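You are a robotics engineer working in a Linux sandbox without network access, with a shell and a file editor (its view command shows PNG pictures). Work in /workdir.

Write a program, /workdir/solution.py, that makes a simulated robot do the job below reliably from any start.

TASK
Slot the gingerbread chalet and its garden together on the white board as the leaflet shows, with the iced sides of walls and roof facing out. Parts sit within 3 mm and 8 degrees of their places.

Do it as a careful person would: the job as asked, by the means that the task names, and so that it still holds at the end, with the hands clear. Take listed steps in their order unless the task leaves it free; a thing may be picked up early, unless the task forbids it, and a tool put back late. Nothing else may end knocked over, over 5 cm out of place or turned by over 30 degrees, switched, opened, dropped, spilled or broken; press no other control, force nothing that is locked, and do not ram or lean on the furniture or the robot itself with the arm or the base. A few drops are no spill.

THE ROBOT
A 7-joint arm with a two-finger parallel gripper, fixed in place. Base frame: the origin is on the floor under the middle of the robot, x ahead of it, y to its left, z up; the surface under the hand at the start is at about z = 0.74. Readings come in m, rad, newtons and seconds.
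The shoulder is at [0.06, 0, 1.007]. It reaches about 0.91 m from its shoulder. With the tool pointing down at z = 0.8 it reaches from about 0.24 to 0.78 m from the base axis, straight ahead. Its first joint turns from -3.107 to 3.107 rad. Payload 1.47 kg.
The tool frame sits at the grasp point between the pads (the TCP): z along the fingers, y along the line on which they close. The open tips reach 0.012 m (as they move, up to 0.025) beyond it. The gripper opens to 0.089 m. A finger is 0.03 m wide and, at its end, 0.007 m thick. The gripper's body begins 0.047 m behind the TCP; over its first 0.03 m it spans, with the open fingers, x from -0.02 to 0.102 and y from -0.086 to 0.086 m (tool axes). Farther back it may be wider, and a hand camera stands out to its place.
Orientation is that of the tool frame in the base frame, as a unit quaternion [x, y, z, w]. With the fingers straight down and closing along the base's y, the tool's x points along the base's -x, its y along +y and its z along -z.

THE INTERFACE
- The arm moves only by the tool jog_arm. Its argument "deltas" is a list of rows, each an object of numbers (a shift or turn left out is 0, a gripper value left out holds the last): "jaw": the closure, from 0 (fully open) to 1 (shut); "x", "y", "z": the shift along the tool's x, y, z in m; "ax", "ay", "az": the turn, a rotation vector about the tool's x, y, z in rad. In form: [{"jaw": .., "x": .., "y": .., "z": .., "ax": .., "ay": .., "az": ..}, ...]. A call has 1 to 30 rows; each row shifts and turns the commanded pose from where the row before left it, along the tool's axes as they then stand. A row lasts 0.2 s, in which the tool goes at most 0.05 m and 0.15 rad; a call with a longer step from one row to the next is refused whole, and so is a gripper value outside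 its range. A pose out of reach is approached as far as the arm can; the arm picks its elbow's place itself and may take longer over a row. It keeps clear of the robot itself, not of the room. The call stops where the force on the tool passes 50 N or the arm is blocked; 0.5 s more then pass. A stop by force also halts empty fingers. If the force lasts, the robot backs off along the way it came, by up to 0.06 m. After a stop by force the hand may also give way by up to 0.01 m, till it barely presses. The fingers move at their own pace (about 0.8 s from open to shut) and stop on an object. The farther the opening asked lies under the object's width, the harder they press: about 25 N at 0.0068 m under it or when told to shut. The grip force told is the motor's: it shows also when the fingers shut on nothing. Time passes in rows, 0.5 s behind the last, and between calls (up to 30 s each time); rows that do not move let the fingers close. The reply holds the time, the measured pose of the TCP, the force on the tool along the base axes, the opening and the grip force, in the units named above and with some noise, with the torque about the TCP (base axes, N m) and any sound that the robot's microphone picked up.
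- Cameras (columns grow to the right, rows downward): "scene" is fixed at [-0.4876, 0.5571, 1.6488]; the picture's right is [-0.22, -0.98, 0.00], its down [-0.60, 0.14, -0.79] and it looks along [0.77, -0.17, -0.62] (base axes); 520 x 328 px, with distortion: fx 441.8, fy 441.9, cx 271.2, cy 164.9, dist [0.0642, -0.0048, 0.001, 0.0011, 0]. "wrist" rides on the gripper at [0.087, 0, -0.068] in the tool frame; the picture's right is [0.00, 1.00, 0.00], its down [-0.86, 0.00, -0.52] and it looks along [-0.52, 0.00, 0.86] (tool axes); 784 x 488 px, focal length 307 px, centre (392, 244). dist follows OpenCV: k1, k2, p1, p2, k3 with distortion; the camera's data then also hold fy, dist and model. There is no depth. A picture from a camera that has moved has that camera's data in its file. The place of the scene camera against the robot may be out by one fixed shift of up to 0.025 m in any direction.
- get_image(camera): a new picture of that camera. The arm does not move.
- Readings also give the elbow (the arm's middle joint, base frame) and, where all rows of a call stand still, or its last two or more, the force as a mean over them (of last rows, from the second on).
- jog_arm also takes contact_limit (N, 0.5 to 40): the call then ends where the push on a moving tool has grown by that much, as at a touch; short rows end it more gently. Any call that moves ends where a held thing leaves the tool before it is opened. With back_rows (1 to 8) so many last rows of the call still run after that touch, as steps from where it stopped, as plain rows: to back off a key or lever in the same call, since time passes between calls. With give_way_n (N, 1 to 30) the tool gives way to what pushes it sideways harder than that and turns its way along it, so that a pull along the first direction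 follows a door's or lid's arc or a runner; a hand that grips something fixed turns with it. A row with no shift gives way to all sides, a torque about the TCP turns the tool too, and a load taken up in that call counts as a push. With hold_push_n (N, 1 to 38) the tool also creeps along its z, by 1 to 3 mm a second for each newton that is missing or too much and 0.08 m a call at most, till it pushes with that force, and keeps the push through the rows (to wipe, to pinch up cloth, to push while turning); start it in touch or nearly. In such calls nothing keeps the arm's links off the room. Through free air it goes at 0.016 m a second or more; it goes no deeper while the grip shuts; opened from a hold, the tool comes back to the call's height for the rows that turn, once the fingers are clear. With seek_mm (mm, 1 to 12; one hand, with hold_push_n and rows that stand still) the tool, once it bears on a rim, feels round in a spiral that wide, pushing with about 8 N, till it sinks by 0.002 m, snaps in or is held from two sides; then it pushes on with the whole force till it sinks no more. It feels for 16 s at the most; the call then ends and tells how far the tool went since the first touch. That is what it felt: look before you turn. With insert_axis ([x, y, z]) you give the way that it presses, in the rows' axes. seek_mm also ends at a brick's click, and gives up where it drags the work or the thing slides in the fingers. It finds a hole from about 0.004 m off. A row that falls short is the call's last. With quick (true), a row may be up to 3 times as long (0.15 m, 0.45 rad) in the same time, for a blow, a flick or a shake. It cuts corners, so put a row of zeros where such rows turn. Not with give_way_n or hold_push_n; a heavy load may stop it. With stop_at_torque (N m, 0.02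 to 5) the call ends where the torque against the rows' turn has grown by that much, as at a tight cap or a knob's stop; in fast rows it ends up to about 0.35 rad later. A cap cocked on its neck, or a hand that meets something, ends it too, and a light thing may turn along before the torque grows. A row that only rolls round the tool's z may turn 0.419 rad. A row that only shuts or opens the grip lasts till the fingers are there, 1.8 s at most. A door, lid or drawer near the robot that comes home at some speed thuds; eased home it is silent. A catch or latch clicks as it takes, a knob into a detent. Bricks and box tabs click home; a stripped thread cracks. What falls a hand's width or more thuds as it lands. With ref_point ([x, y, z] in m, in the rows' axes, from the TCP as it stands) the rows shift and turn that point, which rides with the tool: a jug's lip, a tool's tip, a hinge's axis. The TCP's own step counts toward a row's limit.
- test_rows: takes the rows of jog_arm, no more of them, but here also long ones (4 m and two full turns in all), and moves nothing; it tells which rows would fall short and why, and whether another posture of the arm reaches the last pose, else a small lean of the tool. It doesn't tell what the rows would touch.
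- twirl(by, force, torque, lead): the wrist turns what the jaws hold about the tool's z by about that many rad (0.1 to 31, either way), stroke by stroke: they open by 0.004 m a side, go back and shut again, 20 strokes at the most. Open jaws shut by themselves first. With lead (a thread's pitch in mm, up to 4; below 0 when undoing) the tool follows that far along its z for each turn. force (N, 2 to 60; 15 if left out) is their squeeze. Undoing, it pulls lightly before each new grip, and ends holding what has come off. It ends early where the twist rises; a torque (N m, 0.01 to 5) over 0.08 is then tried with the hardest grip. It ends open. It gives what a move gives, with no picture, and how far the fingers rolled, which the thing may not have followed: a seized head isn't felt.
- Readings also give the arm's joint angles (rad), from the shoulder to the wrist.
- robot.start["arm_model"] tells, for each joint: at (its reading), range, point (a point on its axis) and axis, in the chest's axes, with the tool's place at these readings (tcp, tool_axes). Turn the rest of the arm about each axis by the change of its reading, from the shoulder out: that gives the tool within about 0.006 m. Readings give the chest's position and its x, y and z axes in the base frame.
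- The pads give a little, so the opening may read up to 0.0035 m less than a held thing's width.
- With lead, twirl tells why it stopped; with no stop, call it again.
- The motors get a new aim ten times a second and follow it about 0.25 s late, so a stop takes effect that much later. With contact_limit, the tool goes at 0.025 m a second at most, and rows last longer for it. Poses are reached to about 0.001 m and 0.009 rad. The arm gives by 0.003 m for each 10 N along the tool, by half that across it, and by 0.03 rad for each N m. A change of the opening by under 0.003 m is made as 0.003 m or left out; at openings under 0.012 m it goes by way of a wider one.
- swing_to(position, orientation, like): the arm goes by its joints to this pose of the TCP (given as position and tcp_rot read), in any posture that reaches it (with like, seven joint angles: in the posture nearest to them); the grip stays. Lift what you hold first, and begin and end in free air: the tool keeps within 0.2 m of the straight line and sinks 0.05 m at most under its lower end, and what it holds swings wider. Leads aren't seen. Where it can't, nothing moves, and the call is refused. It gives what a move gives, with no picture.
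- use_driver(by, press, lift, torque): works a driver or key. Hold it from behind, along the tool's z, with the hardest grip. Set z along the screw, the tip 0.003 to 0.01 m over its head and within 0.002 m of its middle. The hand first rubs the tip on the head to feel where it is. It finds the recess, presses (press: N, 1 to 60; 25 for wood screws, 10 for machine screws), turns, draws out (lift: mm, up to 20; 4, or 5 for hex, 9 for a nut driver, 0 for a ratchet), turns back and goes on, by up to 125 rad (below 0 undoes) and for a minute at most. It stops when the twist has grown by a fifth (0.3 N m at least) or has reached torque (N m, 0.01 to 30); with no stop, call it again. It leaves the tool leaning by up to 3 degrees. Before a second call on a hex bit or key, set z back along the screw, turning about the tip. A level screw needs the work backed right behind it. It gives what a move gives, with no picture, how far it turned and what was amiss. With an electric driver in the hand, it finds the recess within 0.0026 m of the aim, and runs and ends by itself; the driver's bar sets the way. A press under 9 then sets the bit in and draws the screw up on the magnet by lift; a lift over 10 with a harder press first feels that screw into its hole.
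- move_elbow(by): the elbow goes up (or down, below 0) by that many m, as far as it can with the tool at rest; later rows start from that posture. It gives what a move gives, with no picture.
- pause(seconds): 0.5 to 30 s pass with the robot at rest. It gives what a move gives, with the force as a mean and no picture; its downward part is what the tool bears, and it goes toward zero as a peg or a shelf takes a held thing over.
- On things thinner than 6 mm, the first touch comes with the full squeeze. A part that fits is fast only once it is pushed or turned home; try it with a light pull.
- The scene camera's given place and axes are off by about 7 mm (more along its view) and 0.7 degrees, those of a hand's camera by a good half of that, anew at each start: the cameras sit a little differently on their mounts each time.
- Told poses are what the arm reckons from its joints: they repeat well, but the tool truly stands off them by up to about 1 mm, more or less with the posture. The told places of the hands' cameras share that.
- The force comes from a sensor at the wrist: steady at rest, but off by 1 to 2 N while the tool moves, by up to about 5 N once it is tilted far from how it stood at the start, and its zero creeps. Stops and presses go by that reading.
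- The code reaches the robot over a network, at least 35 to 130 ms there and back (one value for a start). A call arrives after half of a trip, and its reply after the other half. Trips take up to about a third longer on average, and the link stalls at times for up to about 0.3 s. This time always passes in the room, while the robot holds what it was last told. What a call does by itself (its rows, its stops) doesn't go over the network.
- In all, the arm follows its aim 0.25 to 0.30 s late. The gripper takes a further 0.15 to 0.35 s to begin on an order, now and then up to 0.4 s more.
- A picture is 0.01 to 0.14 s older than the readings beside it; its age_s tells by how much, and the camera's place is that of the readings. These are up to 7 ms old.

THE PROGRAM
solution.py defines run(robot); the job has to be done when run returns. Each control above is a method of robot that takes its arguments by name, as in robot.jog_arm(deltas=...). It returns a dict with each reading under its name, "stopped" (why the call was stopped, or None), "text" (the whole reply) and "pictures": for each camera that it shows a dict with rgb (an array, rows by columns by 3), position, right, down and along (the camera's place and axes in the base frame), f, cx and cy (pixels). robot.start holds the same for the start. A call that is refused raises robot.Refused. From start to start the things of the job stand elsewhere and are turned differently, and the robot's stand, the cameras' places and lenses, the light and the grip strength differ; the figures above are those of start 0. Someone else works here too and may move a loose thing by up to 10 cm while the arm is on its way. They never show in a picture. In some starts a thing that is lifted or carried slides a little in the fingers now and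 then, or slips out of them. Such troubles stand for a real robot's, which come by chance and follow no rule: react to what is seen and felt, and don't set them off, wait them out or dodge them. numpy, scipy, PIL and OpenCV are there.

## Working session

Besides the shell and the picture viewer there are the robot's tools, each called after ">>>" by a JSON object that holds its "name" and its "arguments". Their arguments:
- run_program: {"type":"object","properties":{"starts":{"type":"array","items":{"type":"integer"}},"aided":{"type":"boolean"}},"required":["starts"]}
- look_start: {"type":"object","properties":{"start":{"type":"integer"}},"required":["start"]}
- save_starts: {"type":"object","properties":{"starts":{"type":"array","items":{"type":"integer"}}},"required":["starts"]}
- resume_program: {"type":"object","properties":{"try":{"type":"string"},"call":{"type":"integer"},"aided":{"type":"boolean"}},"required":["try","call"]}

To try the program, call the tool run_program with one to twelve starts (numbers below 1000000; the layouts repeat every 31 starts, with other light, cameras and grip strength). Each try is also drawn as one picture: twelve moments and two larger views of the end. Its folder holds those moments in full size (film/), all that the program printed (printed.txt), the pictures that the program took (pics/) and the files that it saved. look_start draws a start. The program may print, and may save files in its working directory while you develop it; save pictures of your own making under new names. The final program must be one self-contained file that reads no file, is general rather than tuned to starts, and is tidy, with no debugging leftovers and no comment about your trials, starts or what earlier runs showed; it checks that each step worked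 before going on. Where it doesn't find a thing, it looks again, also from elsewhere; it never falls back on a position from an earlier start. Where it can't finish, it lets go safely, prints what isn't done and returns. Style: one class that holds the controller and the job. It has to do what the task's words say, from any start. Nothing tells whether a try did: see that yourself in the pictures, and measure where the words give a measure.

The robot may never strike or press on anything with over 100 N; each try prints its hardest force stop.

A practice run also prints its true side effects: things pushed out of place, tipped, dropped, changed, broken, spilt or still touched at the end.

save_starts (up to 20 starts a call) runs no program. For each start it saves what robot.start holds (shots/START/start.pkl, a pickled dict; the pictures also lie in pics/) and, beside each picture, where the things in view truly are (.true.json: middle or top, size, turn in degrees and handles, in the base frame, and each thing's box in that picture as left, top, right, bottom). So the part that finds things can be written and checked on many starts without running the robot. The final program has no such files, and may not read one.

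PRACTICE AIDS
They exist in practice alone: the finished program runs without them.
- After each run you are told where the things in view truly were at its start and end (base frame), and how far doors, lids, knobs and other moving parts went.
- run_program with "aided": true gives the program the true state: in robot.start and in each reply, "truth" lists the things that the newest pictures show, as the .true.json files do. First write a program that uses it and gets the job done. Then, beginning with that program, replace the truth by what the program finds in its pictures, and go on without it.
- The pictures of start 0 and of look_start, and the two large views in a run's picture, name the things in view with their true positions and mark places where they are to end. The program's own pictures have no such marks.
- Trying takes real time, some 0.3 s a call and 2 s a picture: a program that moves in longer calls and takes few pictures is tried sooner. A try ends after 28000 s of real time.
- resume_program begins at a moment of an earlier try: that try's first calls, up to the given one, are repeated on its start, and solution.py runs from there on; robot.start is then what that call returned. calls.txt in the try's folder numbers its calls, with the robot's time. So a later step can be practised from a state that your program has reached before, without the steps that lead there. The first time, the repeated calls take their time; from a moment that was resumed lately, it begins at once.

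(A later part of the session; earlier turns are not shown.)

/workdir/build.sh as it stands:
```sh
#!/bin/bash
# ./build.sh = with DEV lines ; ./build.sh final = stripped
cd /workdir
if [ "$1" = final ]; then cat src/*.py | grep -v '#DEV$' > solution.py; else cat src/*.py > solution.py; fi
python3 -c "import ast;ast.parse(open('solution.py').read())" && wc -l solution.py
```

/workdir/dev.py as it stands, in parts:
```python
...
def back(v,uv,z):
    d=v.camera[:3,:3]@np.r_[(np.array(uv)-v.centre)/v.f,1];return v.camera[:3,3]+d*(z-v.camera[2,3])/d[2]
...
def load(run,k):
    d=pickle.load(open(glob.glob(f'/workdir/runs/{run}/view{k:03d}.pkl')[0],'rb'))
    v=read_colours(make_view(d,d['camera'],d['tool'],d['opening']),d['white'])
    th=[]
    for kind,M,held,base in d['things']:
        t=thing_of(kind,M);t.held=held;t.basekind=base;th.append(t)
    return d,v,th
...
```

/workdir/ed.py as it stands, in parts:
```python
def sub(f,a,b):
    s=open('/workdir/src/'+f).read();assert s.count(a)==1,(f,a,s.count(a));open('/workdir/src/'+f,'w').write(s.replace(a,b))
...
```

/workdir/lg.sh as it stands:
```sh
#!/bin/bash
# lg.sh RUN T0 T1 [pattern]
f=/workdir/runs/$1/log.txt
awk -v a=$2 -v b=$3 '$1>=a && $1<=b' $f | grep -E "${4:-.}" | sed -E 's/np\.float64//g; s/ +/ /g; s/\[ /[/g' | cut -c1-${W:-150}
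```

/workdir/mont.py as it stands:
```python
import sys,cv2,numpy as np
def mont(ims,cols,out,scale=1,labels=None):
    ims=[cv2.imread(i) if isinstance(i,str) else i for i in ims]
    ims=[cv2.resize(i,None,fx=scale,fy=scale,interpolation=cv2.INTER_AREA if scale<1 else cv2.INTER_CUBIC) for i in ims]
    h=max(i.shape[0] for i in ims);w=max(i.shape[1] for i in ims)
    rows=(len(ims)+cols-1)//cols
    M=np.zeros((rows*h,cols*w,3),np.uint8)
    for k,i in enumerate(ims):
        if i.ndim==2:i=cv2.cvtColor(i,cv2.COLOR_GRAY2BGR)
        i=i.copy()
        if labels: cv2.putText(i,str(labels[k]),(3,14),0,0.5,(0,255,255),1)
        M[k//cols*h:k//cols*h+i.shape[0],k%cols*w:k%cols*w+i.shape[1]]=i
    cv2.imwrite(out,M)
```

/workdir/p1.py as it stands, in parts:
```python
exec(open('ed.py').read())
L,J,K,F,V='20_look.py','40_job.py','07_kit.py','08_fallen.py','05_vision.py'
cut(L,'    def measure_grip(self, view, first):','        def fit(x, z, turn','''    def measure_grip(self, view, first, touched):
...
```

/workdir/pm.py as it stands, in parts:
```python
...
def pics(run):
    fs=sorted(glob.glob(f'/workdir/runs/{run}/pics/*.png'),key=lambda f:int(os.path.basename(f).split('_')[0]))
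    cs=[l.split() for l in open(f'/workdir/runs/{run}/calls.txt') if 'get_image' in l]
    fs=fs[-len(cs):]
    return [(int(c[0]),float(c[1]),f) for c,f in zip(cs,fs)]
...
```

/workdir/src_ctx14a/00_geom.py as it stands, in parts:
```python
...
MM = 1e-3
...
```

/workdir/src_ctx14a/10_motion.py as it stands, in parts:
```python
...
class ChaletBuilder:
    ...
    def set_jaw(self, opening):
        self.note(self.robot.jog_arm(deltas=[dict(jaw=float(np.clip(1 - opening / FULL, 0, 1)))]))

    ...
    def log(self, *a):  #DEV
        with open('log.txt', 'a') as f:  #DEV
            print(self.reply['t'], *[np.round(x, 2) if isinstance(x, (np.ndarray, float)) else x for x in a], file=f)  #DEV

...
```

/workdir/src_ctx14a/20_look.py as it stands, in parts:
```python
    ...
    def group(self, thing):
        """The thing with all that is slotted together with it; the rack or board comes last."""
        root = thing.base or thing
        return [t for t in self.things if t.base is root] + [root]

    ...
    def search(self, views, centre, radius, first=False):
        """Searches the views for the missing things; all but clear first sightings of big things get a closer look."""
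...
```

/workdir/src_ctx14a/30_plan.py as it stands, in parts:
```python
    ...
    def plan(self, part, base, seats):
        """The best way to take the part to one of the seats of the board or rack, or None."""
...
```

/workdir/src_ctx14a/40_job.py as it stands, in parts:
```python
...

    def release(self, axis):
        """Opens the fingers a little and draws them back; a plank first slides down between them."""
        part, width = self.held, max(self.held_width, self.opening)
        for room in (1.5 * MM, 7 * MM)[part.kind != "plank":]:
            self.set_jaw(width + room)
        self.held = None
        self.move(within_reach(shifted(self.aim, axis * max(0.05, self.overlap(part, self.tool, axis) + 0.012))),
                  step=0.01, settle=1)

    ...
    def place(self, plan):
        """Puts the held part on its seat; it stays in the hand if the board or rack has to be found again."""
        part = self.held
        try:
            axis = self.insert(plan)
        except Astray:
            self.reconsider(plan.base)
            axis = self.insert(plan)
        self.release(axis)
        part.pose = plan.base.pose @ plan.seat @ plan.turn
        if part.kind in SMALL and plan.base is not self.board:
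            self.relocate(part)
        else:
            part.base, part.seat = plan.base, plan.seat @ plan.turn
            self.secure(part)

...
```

```bash
cd /workdir; cat pm.py; ls runs/051_start364 runs/051_start364/pics | head -20; head -5 runs/051_start364/calls.txt; ls runs/051_start364/pics | wc -l; ls runs/051_start366/pics | wc -l; cat runs/051_start364/pics/$(ls runs/051_start364/pics | grep json | sed -n 20p)
```

```text
import glob,os,sys,re,cv2,numpy as np
from mont import mont
def pics(run):
    fs=sorted(glob.glob(f'/workdir/runs/{run}/pics/*.png'),key=lambda f:int(os.path.basename(f).split('_')[0]))
    cs=[l.split() for l in open(f'/workdir/runs/{run}/calls.txt') if 'get_image' in l]
    fs=fs[-len(cs):]
    return [(int(c[0]),float(c[1]),f) for c,f in zip(cs,fs)]
if __name__=='__main__':
    run,t0,t1=sys.argv[1],float(sys.argv[2]),float(sys.argv[3]);s=float(sys.argv[4]) if len(sys.argv)>4 else .4
    every=int(sys.argv[5]) if len(sys.argv)>5 else 1
    P=[p for p in pics(run) if t0<=p[1]<=t1][::every]
    ims=[np.clip(cv2.imread(p[2])*1.4,0,255).astype(np.uint8) for p in P]
    mont(ims,max(1,int(1600/(784*s))),'/workdir/v/a.png',s,[f'{p[0]}@{p[1]}' for p in P]);print(len(P))
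runs/051_start364:
calls.txt
film
film.png
pics
printed.txt
solution.py

runs/051_start364/pics:
000_scene.json
000_scene.png
000_wrist.json
000_wrist.png
009_scene.json
009_scene.png
011_wrist.json
011_wrist.png
014_wrist.json
014_wrist.png
016_wrist.json
1 0.8 s jog_arm
2 2.1 s swing_to
3 3.4 s swing_to
4 4.7 s swing_to
5 6.0 s swing_to
238
856
{"position": [0.2744, 0.4094, 0.9634], "right": [-0.7501, -0.6613, -0.0026], "down": [-0.5657, 0.6397, 0.5204], "along": [-0.3426, 0.3918, -0.8539], "f": 306.6, "cx": 392.0, "cy": 244.0, "age_s": 0.035}
```

View /workdir/runs/051_start364/film.png

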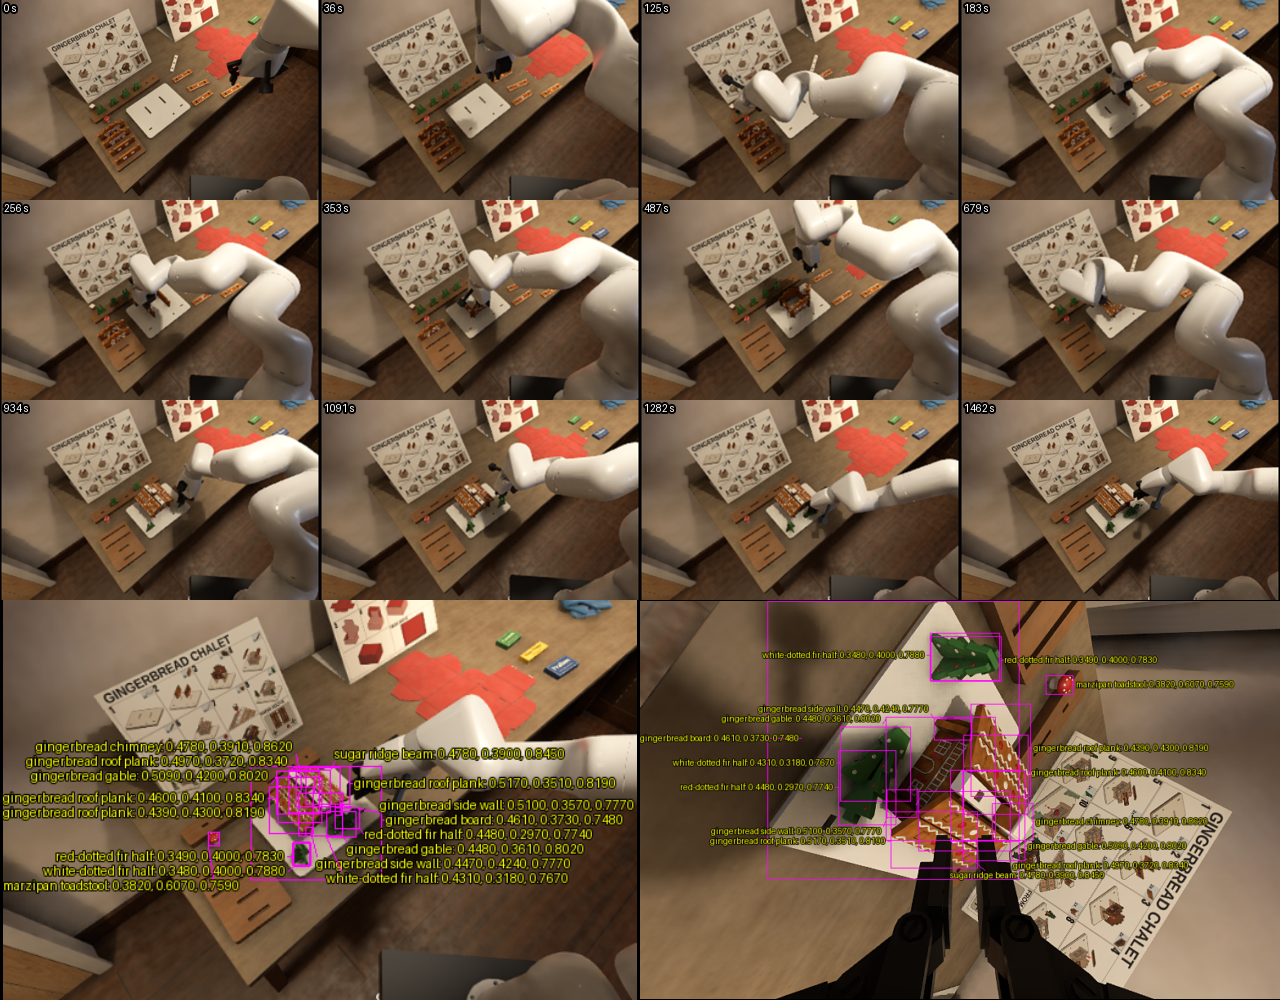

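```bash
cd /workdir && python3 pm.py 051_start364 1060 1330 0.33; awk '$2>1180' runs/051_start364/calls.txt | awk '{printf "%s@%s:%s ", $1,$2,substr($4,1,1)}' | cut -c1-1500
```

```text
10
984@1181.8:j 985@1181.8:g 986@1186.2:j 987@1186.3:g 988@1217.5:j 989@1222.1:j 990@1226.4:j 991@1226.5:g 992@1229.1:j 993@1233.4:j 994@1236.3:j 995@1237.3:p 996@1238.8:j 997@1240.0:j 998@1241.2:j 999@1252.3:j 1000@1253.6:s 1001@1254.9:s 1002@1256.3:s 1003@1257.6:s 1004@1258.9:s 1005@1260.1:j 1006@1266.8:j 1007@1271.0:j 1008@1271.0:g 1009@1273.5:j 1010@1277.8:j 1011@1280.7:j 1012@1281.8:p 1013@1283.2:j 1014@1284.3:j 1015@1285.5:j 1016@1297.5:j 1017@1298.8:s 1018@1300.1:s 1019@1301.5:s 1020@1302.8:s 1021@1304.1:s 1022@1305.7:j 1023@1312.5:j 1024@1316.7:j 1025@1316.8:g 1026@1319.3:j 1027@1323.8:j 1028@1326.6:j 1029@1327.6:p 1030@1329.0:j 1031@1330.2:j 1032@1331.4:j 1033@1342.0:j 1034@1343.3:s 1035@1344.6:s 1036@1345.9:s 1037@1347.2:s 1038@1348.6:s 1039@1349.8:j 1040@1356.7:j 1041@1361.2:j 1042@1361.2:g 1043@1363.8:j 1044@1368.3:j 1045@1371.0:j 1046@1372.0:p 1047@1373.4:j 1048@1374.8:j 1049@1375.9:j 1050@1384.7:j 1051@1386.0:s 1052@1387.4:s 1053@1388.7:s 1054@1390.0:s 1055@1391.4:s 1056@1392.8:j 1057@1399.4:j 1058@1403.9:j 1059@1404.0:g 1060@1406.3:j 1061@1410.8:j 1062@1413.5:j 1063@1414.6:p 1064@1416.0:j 1065@1417.2:j 1066@1418.3:j 1067@1429.0:j 1068@1430.3:s 1069@1431.6:s 1070@1433.0:s 1071@1434.3:s 1072@1435.6:s 1073@1436.8:j 1074@1443.6:j 1075@1448.2:j 1076@1448.2:g 1077@1450.8:j 1078@1455.2:j 1079@1458.0:j 1080@1459.4:j 1081@1460.5:j 1082@1462.1:j 
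```

View /workdir/v/a.png

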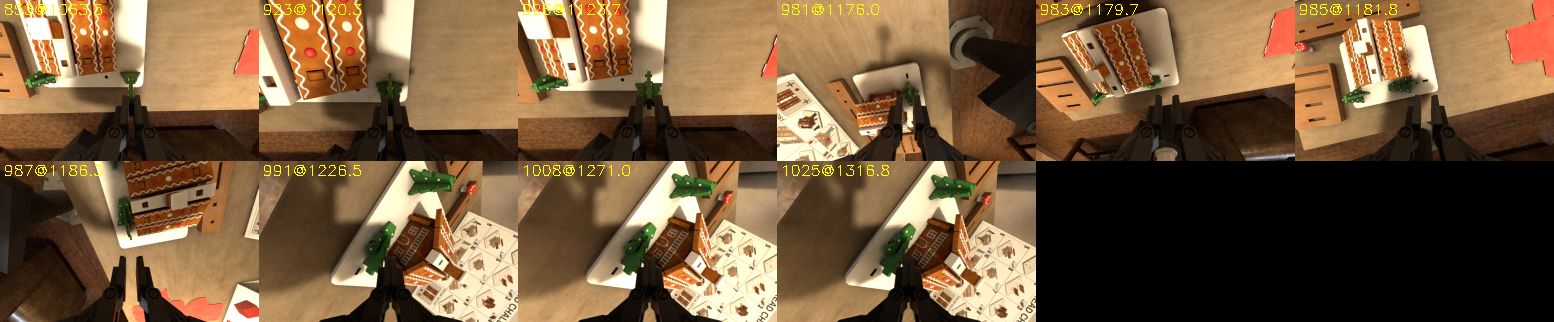

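```bash
cd /workdir && python3 - <<'E'
import cv2,numpy as np
from pm import pics,mont
P=[p for p in pics('051_start364') if 940<p[1]<1125];print([(p[0],p[1]) for p in P])
P=[p for p in P if p[1]>1055 or 1000<p[1]<1040][-6:]
mont([cv2.resize(np.clip(cv2.imread(p[2])[170:370,312:472]*1.9,0,255).astype(np.uint8),None,fx=1.6,fy=1.6,interpolation=cv2.INTER_CUBIC) for p in P],6,'v/a.png',1,[p[0] for p in P])
E
awk '$1>920 && $1<982' runs/051_start364/calls.txt | awk '{printf "%s@%s:%s ", $1,$2,substr($4,1,1)}'
```

```text
[(741, 942.3), (745, 951.7), (747, 955.7), (757, 969.1), (759, 972.8), (831, 1031.0), (834, 1034.2), (837, 1040.2), (839, 1044.0), (851, 1059.7), (853, 1063.5), (923, 1120.3), (926, 1123.7)]
921@1119.2:j 922@1120.3:p 923@1120.3:g 924@1121.8:j 925@1123.6:j 926@1123.7:g 927@1125.1:j 928@1126.4:j 929@1128.7:j 930@1129.8:p 931@1131.4:j 932@1132.4:p 933@1133.2:j 934@1134.0:j 935@1135.0:p 936@1136.0:j 937@1137.0:p 938@1137.8:j 939@1138.6:j 940@1139.3:j 941@1140.1:j 942@1140.9:j 943@1141.7:j 944@1142.5:j 945@1143.2:j 946@1144.0:j 947@1144.8:j 948@1145.6:j 949@1146.4:j 950@1147.1:j 951@1147.9:j 952@1148.7:j 953@1149.5:j 954@1150.3:j 955@1151.1:j 956@1151.8:j 957@1152.6:j 958@1153.4:j 959@1154.2:j 960@1155.0:j 961@1155.7:j 962@1156.5:j 963@1157.3:j 964@1158.1:j 965@1158.9:j 966@1159.6:j 967@1160.4:j 968@1161.2:j 969@1162.0:j 970@1162.8:j 971@1163.5:j 972@1164.3:j 973@1165.1:j 974@1165.9:j 975@1167.5:j 976@1168.5:p 977@1169.9:j 978@1170.7:j 979@1171.8:j 980@1176.0:j 981@1176.0:g 
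```

View /workdir/v/a.png

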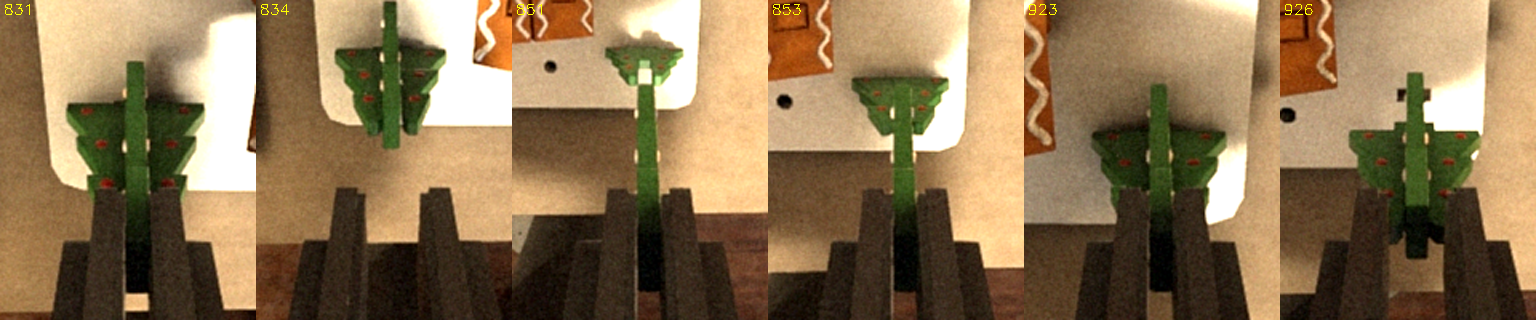

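```bash
cd /workdir; cat > solution.py <<'E'
import numpy as np
def show(tag,r):
    print(tag,r['position'],r['opening'],r['finger_force'],r.get('mean force',r['ft_force']),[(t['name'][:3],t['centre'],t['tilt']) for t in r.get('truth') or [] if 'fir half' in t['name'] and t['centre'][0]>.42] if tag[0]=='p' else '')
def run(robot):
    show('rest',robot.pause(seconds=.5))
    def pic(r):
        t=robot.get_image(camera='wrist');show('pic',dict(r,truth=t.get('truth')))
    pic(robot.pause(seconds=.5))
    r=robot.jog_arm(deltas=[dict(jaw=1-.013/.089)]);show('open',r)
    pic(robot.pause(seconds=.5))
    for k in range(3):
        r=robot.jog_arm(deltas=[dict(z=-.004)]);pic(r)
E
```

```text
(no output)
```

>>> {"name": "resume_program", "arguments": {"try": "051_start364", "call": 923, "aided": true}}

```text
start 364: the program ran to its end; ended at 1127 s after 12 calls; force stops 0; side effects: none; picture: runs/052_start364/film.png
truly, at the start (base frame, m): gingerbread board middle [0.461, 0.373, 0.748], turned -46.0 degrees; gingerbread side wall middle [0.216, 0.475, 0.783], turned -49.0 degrees; gingerbread gable middle [0.284, 0.534, 0.798], turned -49.0 degrees; gingerbread side wall middle [0.25, 0.504, 0.783], turned -49.0 degrees; gingerbread gable middle [0.318, 0.564, 0.798], turned -49.0 degrees; gingerbread roof plank middle [0.598, -0.003, 0.744], turned -143.0 degrees; gingerbread roof plank middle [0.542, 0.15, 0.744], turned 40.0 degrees; gingerbread roof plank middle [0.622, 0.171, 0.744], turned 31.0 degrees; gingerbread roof plank middle [0.683, 0.255, 0.744], turned 40.0 degrees; sugar ridge beam middle [0.77, 0.306, 0.746], turned 79.0 degrees; red-dotted fir half middle [0.419, 0.638, 0.789], turned -45.0 degrees; white-dotted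 fir half middle [0.468, 0.588, 0.784], turned -45.0 degrees; red-dotted fir half middle [0.518, 0.539, 0.789], turned -45.0 degrees; white-dotted fir half middle [0.567, 0.489, 0.784], turned -45.0 degrees; gingerbread chimney middle [0.443, 0.689, 0.759], turned 62.0 degrees; marzipan toadstool middle [0.382, 0.607, 0.759], turned 85.0 degrees
truly, at the end (base frame, m): gingerbread board middle [0.461, 0.373, 0.748], turned -46.0 degrees; gingerbread side wall middle [0.51, 0.357, 0.777], turned 44.0 degrees; gingerbread gable middle [0.448, 0.361, 0.802], turned -46.0 degrees; gingerbread side wall middle [0.447, 0.424, 0.777], turned -136.0 degrees; gingerbread gable middle [0.509, 0.42, 0.802], turned 134.0 degrees; gingerbread roof plank middle [0.497, 0.372, 0.834], turned 134.0 degrees; gingerbread roof plank middle [0.46, 0.41, 0.834], turned 134.0 degrees; gingerbread roof plank middle [0.439, 0.43, 0.819], turned 134.0 degrees; gingerbread roof plank middle [0.517, 0.351, 0.819], turned -46.0 degrees; sugar ridge beam middle [0.478, 0.39, 0.845], turned 134.0 degrees; red-dotted fir half middle [0.483, 0.26, 0.783], turned -46.0 degrees; white-dotted fir half middle [0.483, 0.261, 0.788], turned -136.0 degrees; red-dotted fir half middle [0.349, 0.4, 0.783], turned -46.0 degrees; white-dotted fir half middle [0.348, 0.4, 0.788], turned -136.0 degrees; gingerbread chimney middle [0.478, 0.391, 0.862], turned -46.0 degrees; marzipan toadstool middle [0.382, 0.607, 0.759], turned 85.0 degrees
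rest [0.4817, 0.2593, 0.8443] 0.0059 5.4 [0.08, 0.78, 1.68] 
pic [0.4817, 0.2593, 0.8443] 0.0059 5.1 [0.08, 0.8, 1.66] [('red', [0.483, 0.26, 0.783], 0), ('whi', [0.483, 0.26, 0.799], 0)]
open [0.4817, 0.2592, 0.8455] 0.0129 0.0 [0.38, 0.45, 1.47] 
pic [0.4816, 0.2593, 0.8455] 0.0129 0.1 [0.56, 0.16, 1.59] [('red', [0.483, 0.26, 0.783], 0), ('whi', [0.483, 0.261, 0.788], 0)]
pic [0.4807, 0.2591, 0.8482] 0.0129 0.1 [0.2, 0.6, -0.2] [('red', [0.483, 0.26, 0.783], 0), ('whi', [0.483, 0.261, 0.788], 0)]
pic [0.4808, 0.2576, 0.8525] 0.0129 0.1 [0.2, 0.6, -0.2] [('red', [0.483, 0.26, 0.783], 0), ('whi', [0.483, 0.261, 0.788], 0)]
pic [0.4799, 0.2578, 0.8558] 0.0129 0.0 [0.1, 1.0, 0.1] [('red', [0.483, 0.26, 0.783], 0), ('whi', [0.483, 0.261, 0.788], 0)]
```

```bash
cd /workdir; cat > t81.py <<'E'
exec(open('/workdir/dev.py').read())
import json
from pm import pics
F=[p[2] for p in pics('051_start364') if p[0] in(834,926)]+[p[2] for p in pics('052_start364')][1:2]
mont([cv2.resize(np.clip(255*(cv2.imread(f)[215:365,342:442]/140.)**.8,0,255).astype(np.uint8),None,fx=4,fy=4,interpolation=cv2.INTER_CUBIC) for f in F],3,'v/a.png',1,[f.split('/')[-1] for f in F])
for f in [p[2] for p in pics('051_start364') if p[0] in(923,926)]+[p[2] for p in pics('052_start364')][:2]: print(json.load(open(f[:-3]+'json'))['position'])
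E
python3 t81.py
```

```text
[0.535, 0.3116, 0.9252]
[0.5348, 0.3109, 0.9758]
[0.5353, 0.3117, 0.9252]
[0.5353, 0.3117, 0.9252]
```

View /workdir/v/a.png

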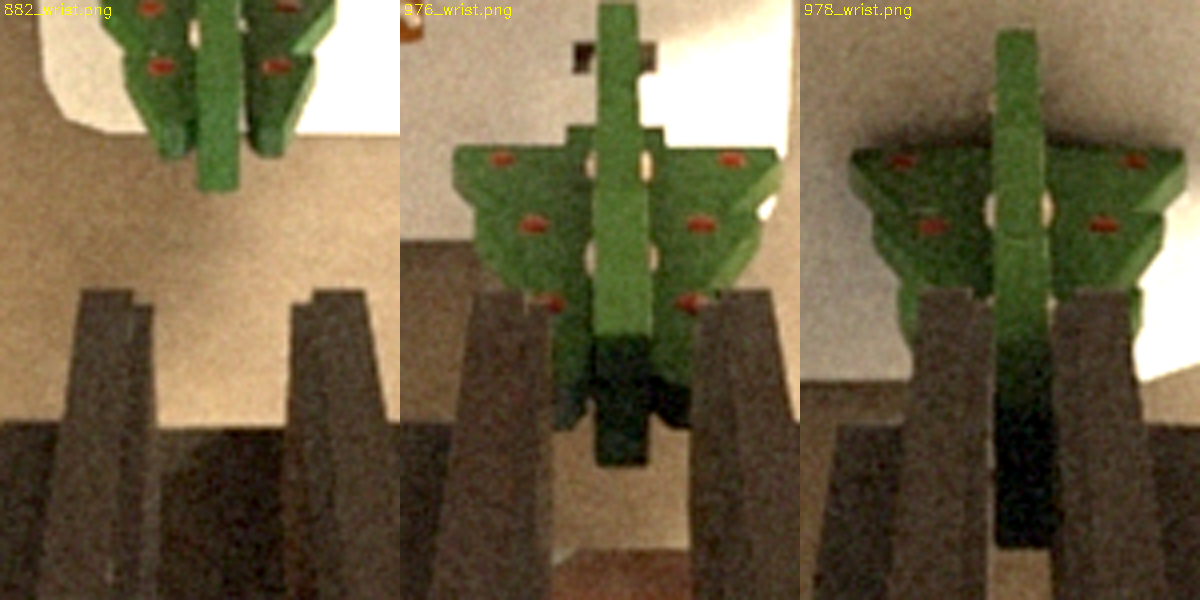

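```bash
cd /workdir && python3 - <<'E'
exec(open('ed.py').read())
sub('40_job.py','''        """Opens the fingers a little and draws them back; a plank first slides down between them."""
''','''        """Opens the fingers a little and draws them back.

        A plank first slides down between them; over a fir they open past the prongs of its lower half."""
''')
sub('40_job.py','''        for room in (1.5 * MM, 7 * MM)[part.kind != "plank":]:
            self.set_jaw(width + room)
''','''        for room in dict(plank=(1.5, 7), white_fir=(15 if self.tool[2, 3] > self.table + 0.095 else 7,)).get(part.kind, (7,)):
            self.set_jaw(width + room * MM)
''')
sub('40_job.py','''    def release(self, axis):
        """Opens the fingers a little and draws them back.

        A plank first slides down between them; over a fir they open past the prongs of its lower half."""
''','''    def release(self, axis, room=7 * MM):
        """Opens the fingers by so much and draws them back; a plank first slides down between them."""
''')
sub('40_job.py','''        for room in dict(plank=(1.5, 7), white_fir=(15 if self.tool[2, 3] > self.table + 0.095 else 7,)).get(part.kind, (7,)):
            self.set_jaw(width + room * MM)
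''','''        for play in (1.5 * MM, room)[part.kind != "plank":]:
            self.set_jaw(width + play)
''')
sub('40_job.py','''        """Puts the held part on its seat; it stays in the hand if the board or rack has to be found again."""
''','''        """Puts the held part on its seat; it stays in the hand if the board or rack has to be found again.

        Over a whole fir the fingers open past the prongs of its lower half, which would wedge between their tips."""
''')
sub('40_job.py','''        self.release(axis)
''','''        self.release(axis, (15 if part.kind == "white_fir" and plan.base is self.board else 7) * MM)
''')
E
python3 - <<'E'
from pm import pics
P=pics('051_start366');print(' '.join(f'{p[1]:.0f}' for p in P if 500<p[1]<1500))
E
python3 pm.py 051_start366 520 1300 0.25 2
```

```text
512 515 571 574 624 629 635 639 641 646 683 688 702 704 747 752 758 764 784 788 790 794 835 863 867 869 874 914 944 948 950 955 988 993 1046 1050 1052 1061 1094 1099 1129 1132 1149 1151 1181 1183 1212 1218 1321 1357 1360 1362 1366 1400 1405 1419 1421 1449 1453 1468 1497
23
```

View /workdir/v/a.png

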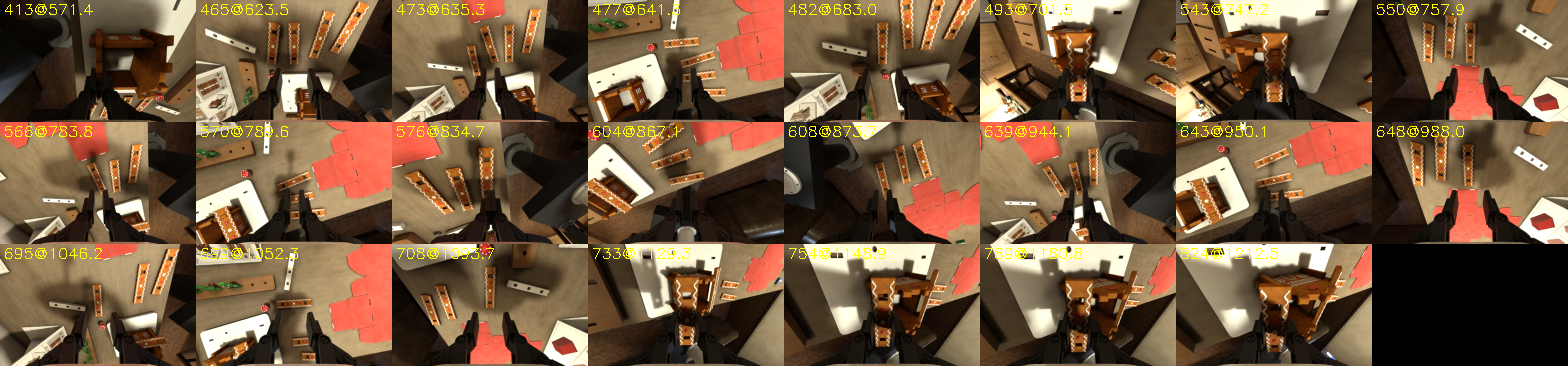

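```bash
cd /workdir && python3 - <<'E'
import cv2,numpy as np
from pm import pics,mont
P=[p for p in pics('051_start366') if 1125<p[1]<1325 or 745<p[1]<753 or 1415<p[1]<1455]
mont([np.clip(255*(cv2.imread(p[2])[40:380,270:530]/200.)**.7,0,255).astype(np.uint8) for p in P],7,'v/a.png',.87,[f'{p[0]}@{p[1]:.0f}' for p in P])
E
awk '$2>1212 && $2<1325' runs/051_start366/calls.txt | awk 'BEGIN{t=1212}{d=$2-t;t=$2; if(d>1.25||$4=="get_image") printf " [%s %s %.1f]", $1,substr($4,1,1),d; else printf "%s", substr($4,1,1)}'
```

```text
p [824 g 0.1] [825 j 1.9]j [827 j 1.8] [828 g 0.1] [829 j 1.7] [830 j 1.6] [831 j 1.9]p [833 j 1.6]pjjjjjjjjp [844 j 1.6]j [846 j 1.5] [847 j 1.8]p [849 j 1.6]pjjjjjpjpjppjppjppjppjppjppjpjjpjppjppjpjppjpjppjpjppjp [905 j 1.6]j [907 j 1.4] [908 j 2.1]p [910 j 1.6]p [912 j 1.3]jj [915 j 5.9] [916 j 5.1] [917 j 3.3] [918 g 0.0] [919 j 1.8]
```

View /workdir/v/a.png

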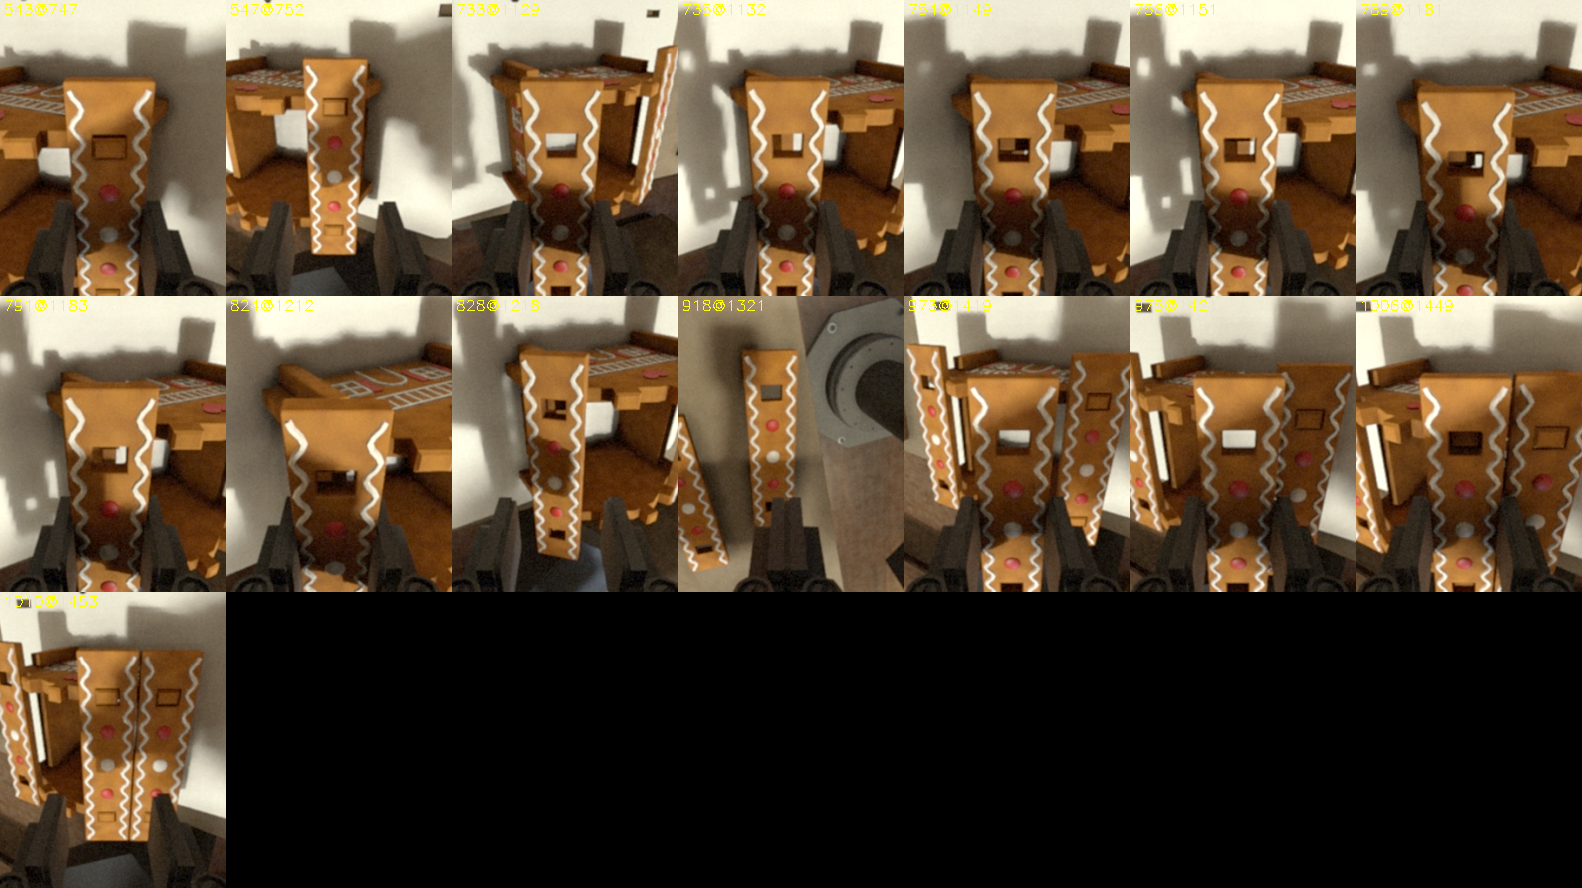

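```bash
cd /workdir; ./build.sh; rm -f runs/03[0-1]*/pics/*; df -h . | tail -1
```

```text
2287 solution.py
/dev/vda        252G   23G   59G  28% /
```

>>> {"name": "run_program", "arguments": {"starts": [366], "aided": true}}

```text
start 366: the program ran to its end; ended at 3464 s after 2333 calls; force stops 0; side effects: ginger chimney broken; picture: runs/053_start366/film.png
truly, at the start (base frame, m): gingerbread board middle [0.287, 0.383, 0.748], turned 140.0 degrees; gingerbread side wall middle [0.047, 0.501, 0.783], turned -43.0 degrees; gingerbread gable middle [0.108, 0.567, 0.798], turned -43.0 degrees; gingerbread side wall middle [0.078, 0.534, 0.783], turned -43.0 degrees; gingerbread gable middle [0.139, 0.6, 0.798], turned -43.0 degrees; gingerbread roof plank middle [0.428, 0.129, 0.744], turned 32.0 degrees; gingerbread roof plank middle [0.461, 0.193, 0.744], turned 39.0 degrees; gingerbread roof plank middle [0.49, 0.266, 0.744], turned 49.0 degrees; gingerbread roof plank middle [0.533, 0.314, 0.744], turned 37.0 degrees; sugar ridge beam middle [0.617, 0.389, 0.746], turned -66.0 degrees; red-dotted fir half middle [0.329, 0.673, 0.789], turned -49.0 degrees; white-dotted fir half middle [0.376, 0.62, 0.784], turned -49.0 degrees; red-dotted fir half middle [0.422, 0.568, 0.789], turned -49.0 degrees; white-dotted fir half middle [0.468, 0.515, 0.784], turned -49.0 degrees; gingerbread chimney middle [0.36, 0.72, 0.75], turned 43.0 degrees; marzipan toadstool middle [0.463, 0.388, 0.759], turned 91.0 degrees
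truly, at the end (base frame, m): gingerbread board middle [0.287, 0.383, 0.748], turned 140.0 degrees; gingerbread side wall middle [0.236, 0.393, 0.777], turned -130.0 degrees; gingerbread gable middle [0.298, 0.395, 0.802], turned 140.0 degrees; gingerbread gable middle [0.244, 0.331, 0.802], turned -40.0 degrees; gingerbread roof plank middle [0.251, 0.381, 0.834], turned -40.0 degrees; gingerbread roof plank middle [0.229, 0.4, 0.819], turned -40.0 degrees; gingerbread roof plank middle [0.314, 0.328, 0.819], turned 140.0 degrees; gingerbread roof plank middle [0.292, 0.346, 0.834], turned -40.0 degrees; sugar ridge beam middle [0.271, 0.364, 0.845], turned -40.0 degrees; red-dotted fir half middle [0.329, 0.673, 0.789], turned -49.0 degrees; white-dotted fir half middle [0.376, 0.62, 0.784], turned -49.0 degrees; red-dotted fir half middle [0.422, 0.568, 0.789], turned -49.0 degrees; white-dotted fir half middle [0.468, 0.515, 0.784], turned -49.0 degrees; gingerbread chimney middle [0.504, 0.096, 0.747], turned 166.0 degrees; marzipan toadstool middle [0.463, 0.388, 0.759], turned 91.0 degrees; red mailer left inner wall middle [0.589, 0.14, 0.741], turned to 0.0 degrees (shut 90.0, open 0.0)
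truly, parts that move: red mailer left inner wall turns from 90 (shut) to 0 (open) degrees: 0 at the start, 0 to 0 on the way, 0 at the end
the chimney does not go in
the chimney does not go in
the chimney is not where it was
the chimney is not where it was
not done: chimney, red-dotted fir halves, white-dotted fir halves, toadstool
```

```bash
cd /workdir; W=135 ./lg.sh 053_start366 0 2000 'calibrated|TROUBLE|PLAN chim|confirm chim|STOPOVER|DRAG|EARLY|DOWN chim' | head -36; awk '$2=="clasp" && $4>7' runs/053_start366/log.txt | cut -c1-70 | head -12
```

```text
38.9 calibrated [-0.31 5.83 -0.56 -0.87 -0.45 -1.09] [1.03 0.45 1.26 0.84 0.81 1.92 1.12 1.36]
178.6 confirm chimney 1.25 [0.36 0.72 0.75] [-1. -0. 0.07] err [1. 0.4 -1.2] tilt 86 yaw 43.0 None
733.9 DRAG [-0.02 -0.01 0. ]
932.9 STOPOVER ((3.812322716980779), 0.0, (0.022665813712154224), array([0., 0., 1.]), array([0.50540822, 0.10538745, 0.74848427]))
1019.2 confirm chimney 1.2 [0.5 0.1 0.75] [-1. -0. 0.07] err [0.3 -0.4 -0.8] tilt 86 yaw -104.0 None
1019.2 PLAN chimney 9.19 0.0 [0.01 0. 0.04 -0. -2.62 0. ] wall_rack
1130.9 DOWN chimney [0. 0. 0.] 0.33 short 0.0
1148.0 confirm chimney 1.02 [0.14 0.6 0.77] [0. -0. 1.] err [2. 2.4 -0. ] tilt 0 yaw 137.0 wall_rack
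1148.0 PLAN chimney 0.0 0.0 [-0. 0. 0.04 2.22 2.22 0. ] board
1194.5 DOWN chimney [0. 0. 0.] 17.93 short 0.0
1203.8 DOWN chimney [1. 0. 0.] 10.3 short 0.0
1223.3 DOWN chimney [-1. 0. 0.] 8.65 short 0.0
1235.0 DOWN chimney [0. 0.9 0. ] 6.31 short 0.0
1240.9 DOWN chimney [0. -0.9 0. ] 13.9 short 0.0
1277.8 DOWN chimney [0. 0. 11.] 4.87 short 0.0
1287.0 DOWN chimney [0. 0. -11.] 8.49 short 0.0
1288.8 TROUBLE the chimney does not go in
1315.3 DOWN chimney [0. 0. 0.] 7.74 short 0.0
1341.9 DOWN chimney [1. 0. 0.] 8.33 short 0.0
1358.8 DOWN chimney [-1. 0. 0.] 7.26 short 0.0
1371.2 DOWN chimney [0. 0.9 0. ] 7.62 short 0.0
1382.9 DOWN chimney [0. -0.9 0. ] 7.34 short 0.0
1395.2 DOWN chimney [0. 0. 11.] 7.48 short 0.0
1407.0 DOWN chimney [0. 0. -11.] 7.36 short 0.0
1418.6 DOWN chimney [2. 0. 0.] 7.07 short 0.0
1432.4 DOWN chimney [-2. 0. 0.] 7.1 short 0.0
1434.0 TROUBLE the chimney does not go in
1490.3 PLAN chimney 0.0 0.0 [0. 0. 0.04 2.22 2.22 0. ] board
1497.7 TROUBLE the chimney is not where it was
1517.0 confirm chimney 0.96 [0.49 0.26 0.74] [-1. -0. 0.07] err [-0.1 -0.6 -2.9] tilt 87 yaw 143.0 None
1565.7 confirm chimney 0.98 [0.49 0.26 0.74] [-1. -0. 0.07] err [-0. -0.8 -3.1] tilt 87 yaw 143.0 None
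1606.3 confirm chimney 0.98 [0.49 0.26 0.74] [-1. 0. 0.07] err [0.1 -0.6 -2.4] tilt 87 yaw 143.0 None
1637.3 confirm chimney 0.94 [0.49 0.26 0.74] [-1. -0. 0.07] err [-0.1 -0.7 -2.4] tilt 87 yaw 143.0 None
1667.6 confirm chimney 1.0 [0.49 0.26 0.74] [-1. 0. 0.07] err [0.1 -0.5 -2.7] tilt 87 yaw 143.0 None
1701.2 confirm chimney 0.08 [0.17 0.8 0.74] [-1. -0. 0.07] err [-312.9 533.8 -5.6] tilt 87 yaw 143.0 None
1741.5 confirm chimney 0.07 [0.17 0.79 0.75] [-1. -0. 0.07] err [-314.7 528.9 -1.2] tilt 87 yaw 143.0 None
887.7 clasp 17.9 8.7 [-0.32 -0.17  0.72]
890.5 clasp 17.9 8.8 [-0.36 -0.27  0.66]
892.8 clasp 17.9 8.3 [-0.36 -0.23  0.66]
1045.8 clasp 18.8 24.2 [0.3  1.5  0.82]
1069.6 clasp 17.1 23.3 [0.22 1.53 0.78]
1086.4 clasp 15.7 27.8 [0.34 1.34 0.61]
1096.1 clasp 15.1 10.1 [0.35 1.27 0.59]
2187.0 clasp 18.5 24.0 [-0.73  0.15  0.57]
2596.2 clasp 17.1 21.4 [-0.46  0.87  0.21]
```

```bash
cd /workdir && W=120 ./lg.sh 053_start366 1019 1100 'clasp|pick|track' | cut -c1-95 | awk '{ if($2=="clasp") printf "%s/%s ", $3,$4; else print}'; echo; ./lg.sh 053_start366 932 1010 'clasp' | awk '{printf "%s/%s ", $3,$4}'; echo; cat > t82.py <<'E'
import glob,re,collections,numpy as np
# chimney clasps by kind of grip, over all logs
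R=[]
for f in sorted(glob.glob('/workdir/runs/0[345]*/log.txt')):
    cur=None
    for l in open(f):
        w=l.split()
        if len(w)<3: continue
        if w[1] in('PLAN','STOPOVER','TURNOVER','DRAG'):
            cur=None
            if w[1]=='PLAN' and w[2]=='chimney':
                g=[float(x) for x in re.search(r'\[(.*)\]',l).group(1).split()]
                from scipy.spatial.transform import Rotation as Ro
                cur=[f.split('/')[-2],w[0],round(np.degrees(np.arccos(-Ro.from_rotvec(g[3:]).as_matrix()[2,2]))),[]];R.append(cur)
        if w[1]=='clasp' and cur: cur[3].append((float(w[2]),float(w[3])))
S=collections.defaultdict(list)
for r in R:
    if r[3]: S[round(r[2],-1)].append(r)
for k in sorted(S): print(k,len(S[k]),'median tries',np.median([len(r[3]) for r in S[k]]),'open',np.median([r[3][-1][0] for r in S[k]]),'max',sorted(max(x[1] for x in r[3]) for r in S[k])[-5:])
for r in R:
    if r[3] and max(x[1] for x in r[3])>7 and '053' not in r[0]: print(r)
E
python3 t82.py
```

```text
1033.8 track chimney [0.93 0.28 -0.01 -0.03 -0.4 -4.28] 118 0.88 0.89 True
1033.8 pick err [0.4 -1.4 -0.8] tilt 86 yaw -104.0
1038.6 track chimney [-0.12 0.09 -0.04 0.04 -0.93 -4.31] 234 0.8 0.91 True
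1038.6 pick err [0.5 -1.3 -0.9] tilt 86 yaw -104.0
18.8/24.2 19.3/0.0 19.3/0.1 19.3/0.0 19.3/0.1 18.5/0.5 18.5/0.1 18.5/1.4 18.5/1.2 18.5/1.8 17.1/23.3 17.1/0.1 17.1/0.0 17.1/0.1 16.8/1.6 16.8/0.6 16.8/1.7 15.7/27.8 16.0/1.0 15.7/1.9 16.0/1.1 15.1/10.1 15.7/0.0 
21.3/0.7 21.3/0.1 20.7/1.6 20.7/1.9 20.4/3.3 
0 43 median tries 2.0 open 20.3 max [17.1, 17.4, 18.1, 21.1, 24.3]
10 3 median tries 3.0 open 19.7 max [2.3, 2.6, 13.9]
30 12 median tries 4.5 open 19.299999999999997 max [2.9, 3.3, 10.5, 23.1, 27.8]
['030_start127', '1134.5', 30, [(20.0, 10.5), (20.3, 2.3)]]
['030_start132', '973.2', 0, [(19.6, 17.1), (20.4, 2.3)]]
['030_start133', '417.8', 0, [(20.8, 0.0), (23.1, 1.5), (20.0, 8.0), (20.3, 1.9), (20.3, 3.7)]]
['031_start156', '831.7', 0, [(19.6, 18.1), (19.2, 0.0), (19.2, 0.1), (19.2, 0.1), (19.2, 0.1), (18.5, 0.5), (18.5, 0.3), (18.5, 1.7), (18.5, 0.8), (18.5, 1.8), (18.1, 2.1)]]
['031_start160', '918.0', 30, [(18.4, 23.1), (19.4, 1.9), (20.2, 0.9), (19.4, 2.3)]]
['031_start165', '949.5', 0, [(20.0, 10.3), (20.0, 1.0), (20.0, 0.8), (19.6, 1.8), (19.6, 2.7)]]
['031_start166', '902.4', 0, [(19.6, 15.0), (19.3, 0.6), (19.6, 0.1), (19.6, 0.0), (19.3, 1.1), (19.3, 0.9), (19.3, 2.0)]]
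['031_start168', '779.6', 0, [(19.7, 17.4), (19.7, 0.0), (19.7, 0.1), (19.7, 0.1), (18.7, 0.0), (18.7, 0.1), (18.7, 0.0), (18.4, 1.5), (18.4, 0.3), (18.4, 1.7), (18.4, 2.8)]]
['031_start170', '822.7', 0, [(20.1, 10.8), (20.1, 0.8), (20.1, 0.2), (19.6, 1.3), (19.6, 0.7), (19.6, 2.1)]]
['031_start171', '621.0', 10, [(19.6, 13.9), (19.6, 0.1), (19.6, 0.0), (19.6, 0.0), (19.3, 0.8), (19.3, 0.6), (19.3, 1.7), (19.3, 2.7)]]
['038_start154', '827.3', 0, [(19.5, 16.2), (20.4, 2.2)]]
['038_start201', '1196.3', 0, [(19.2, 24.3), (20.4, 3.0)]]
['039_start206', '1375.1', 0, [(19.6, 16.6), (19.6, 0.8), (19.6, 1.0), (19.6, 0.2), (19.6, 1.0), (19.3, 2.4)]]
['039_start212', '674.4', 0, [(17.6, 21.1), (19.6, 0.0), (19.6, 0.0), (19.6, 0.0), (18.8, 0.2), (18.8, 0.3), (18.8, 1.8), (18.8, 0.7), (18.8, 2.5)]]
['039_start212', '898.2', 0, [(19.6, 15.1), (19.6, 0.1), (19.6, 0.0), (19.6, 0.1), (18.8, 1.2), (18.8, 0.3), (18.8, 1.5), (18.8, 0.4), (18.8, 1.9), (18.3, 3.0)]]
['039_start214', '860.3', 0, [(20.0, 11.9), (19.6, 1.1), (20.0, 0.7), (19.6, 1.6), (19.6, 2.4)]]
['039_start215', '739.4', 0, [(20.0, 8.3), (20.4, 2.2)]]
```

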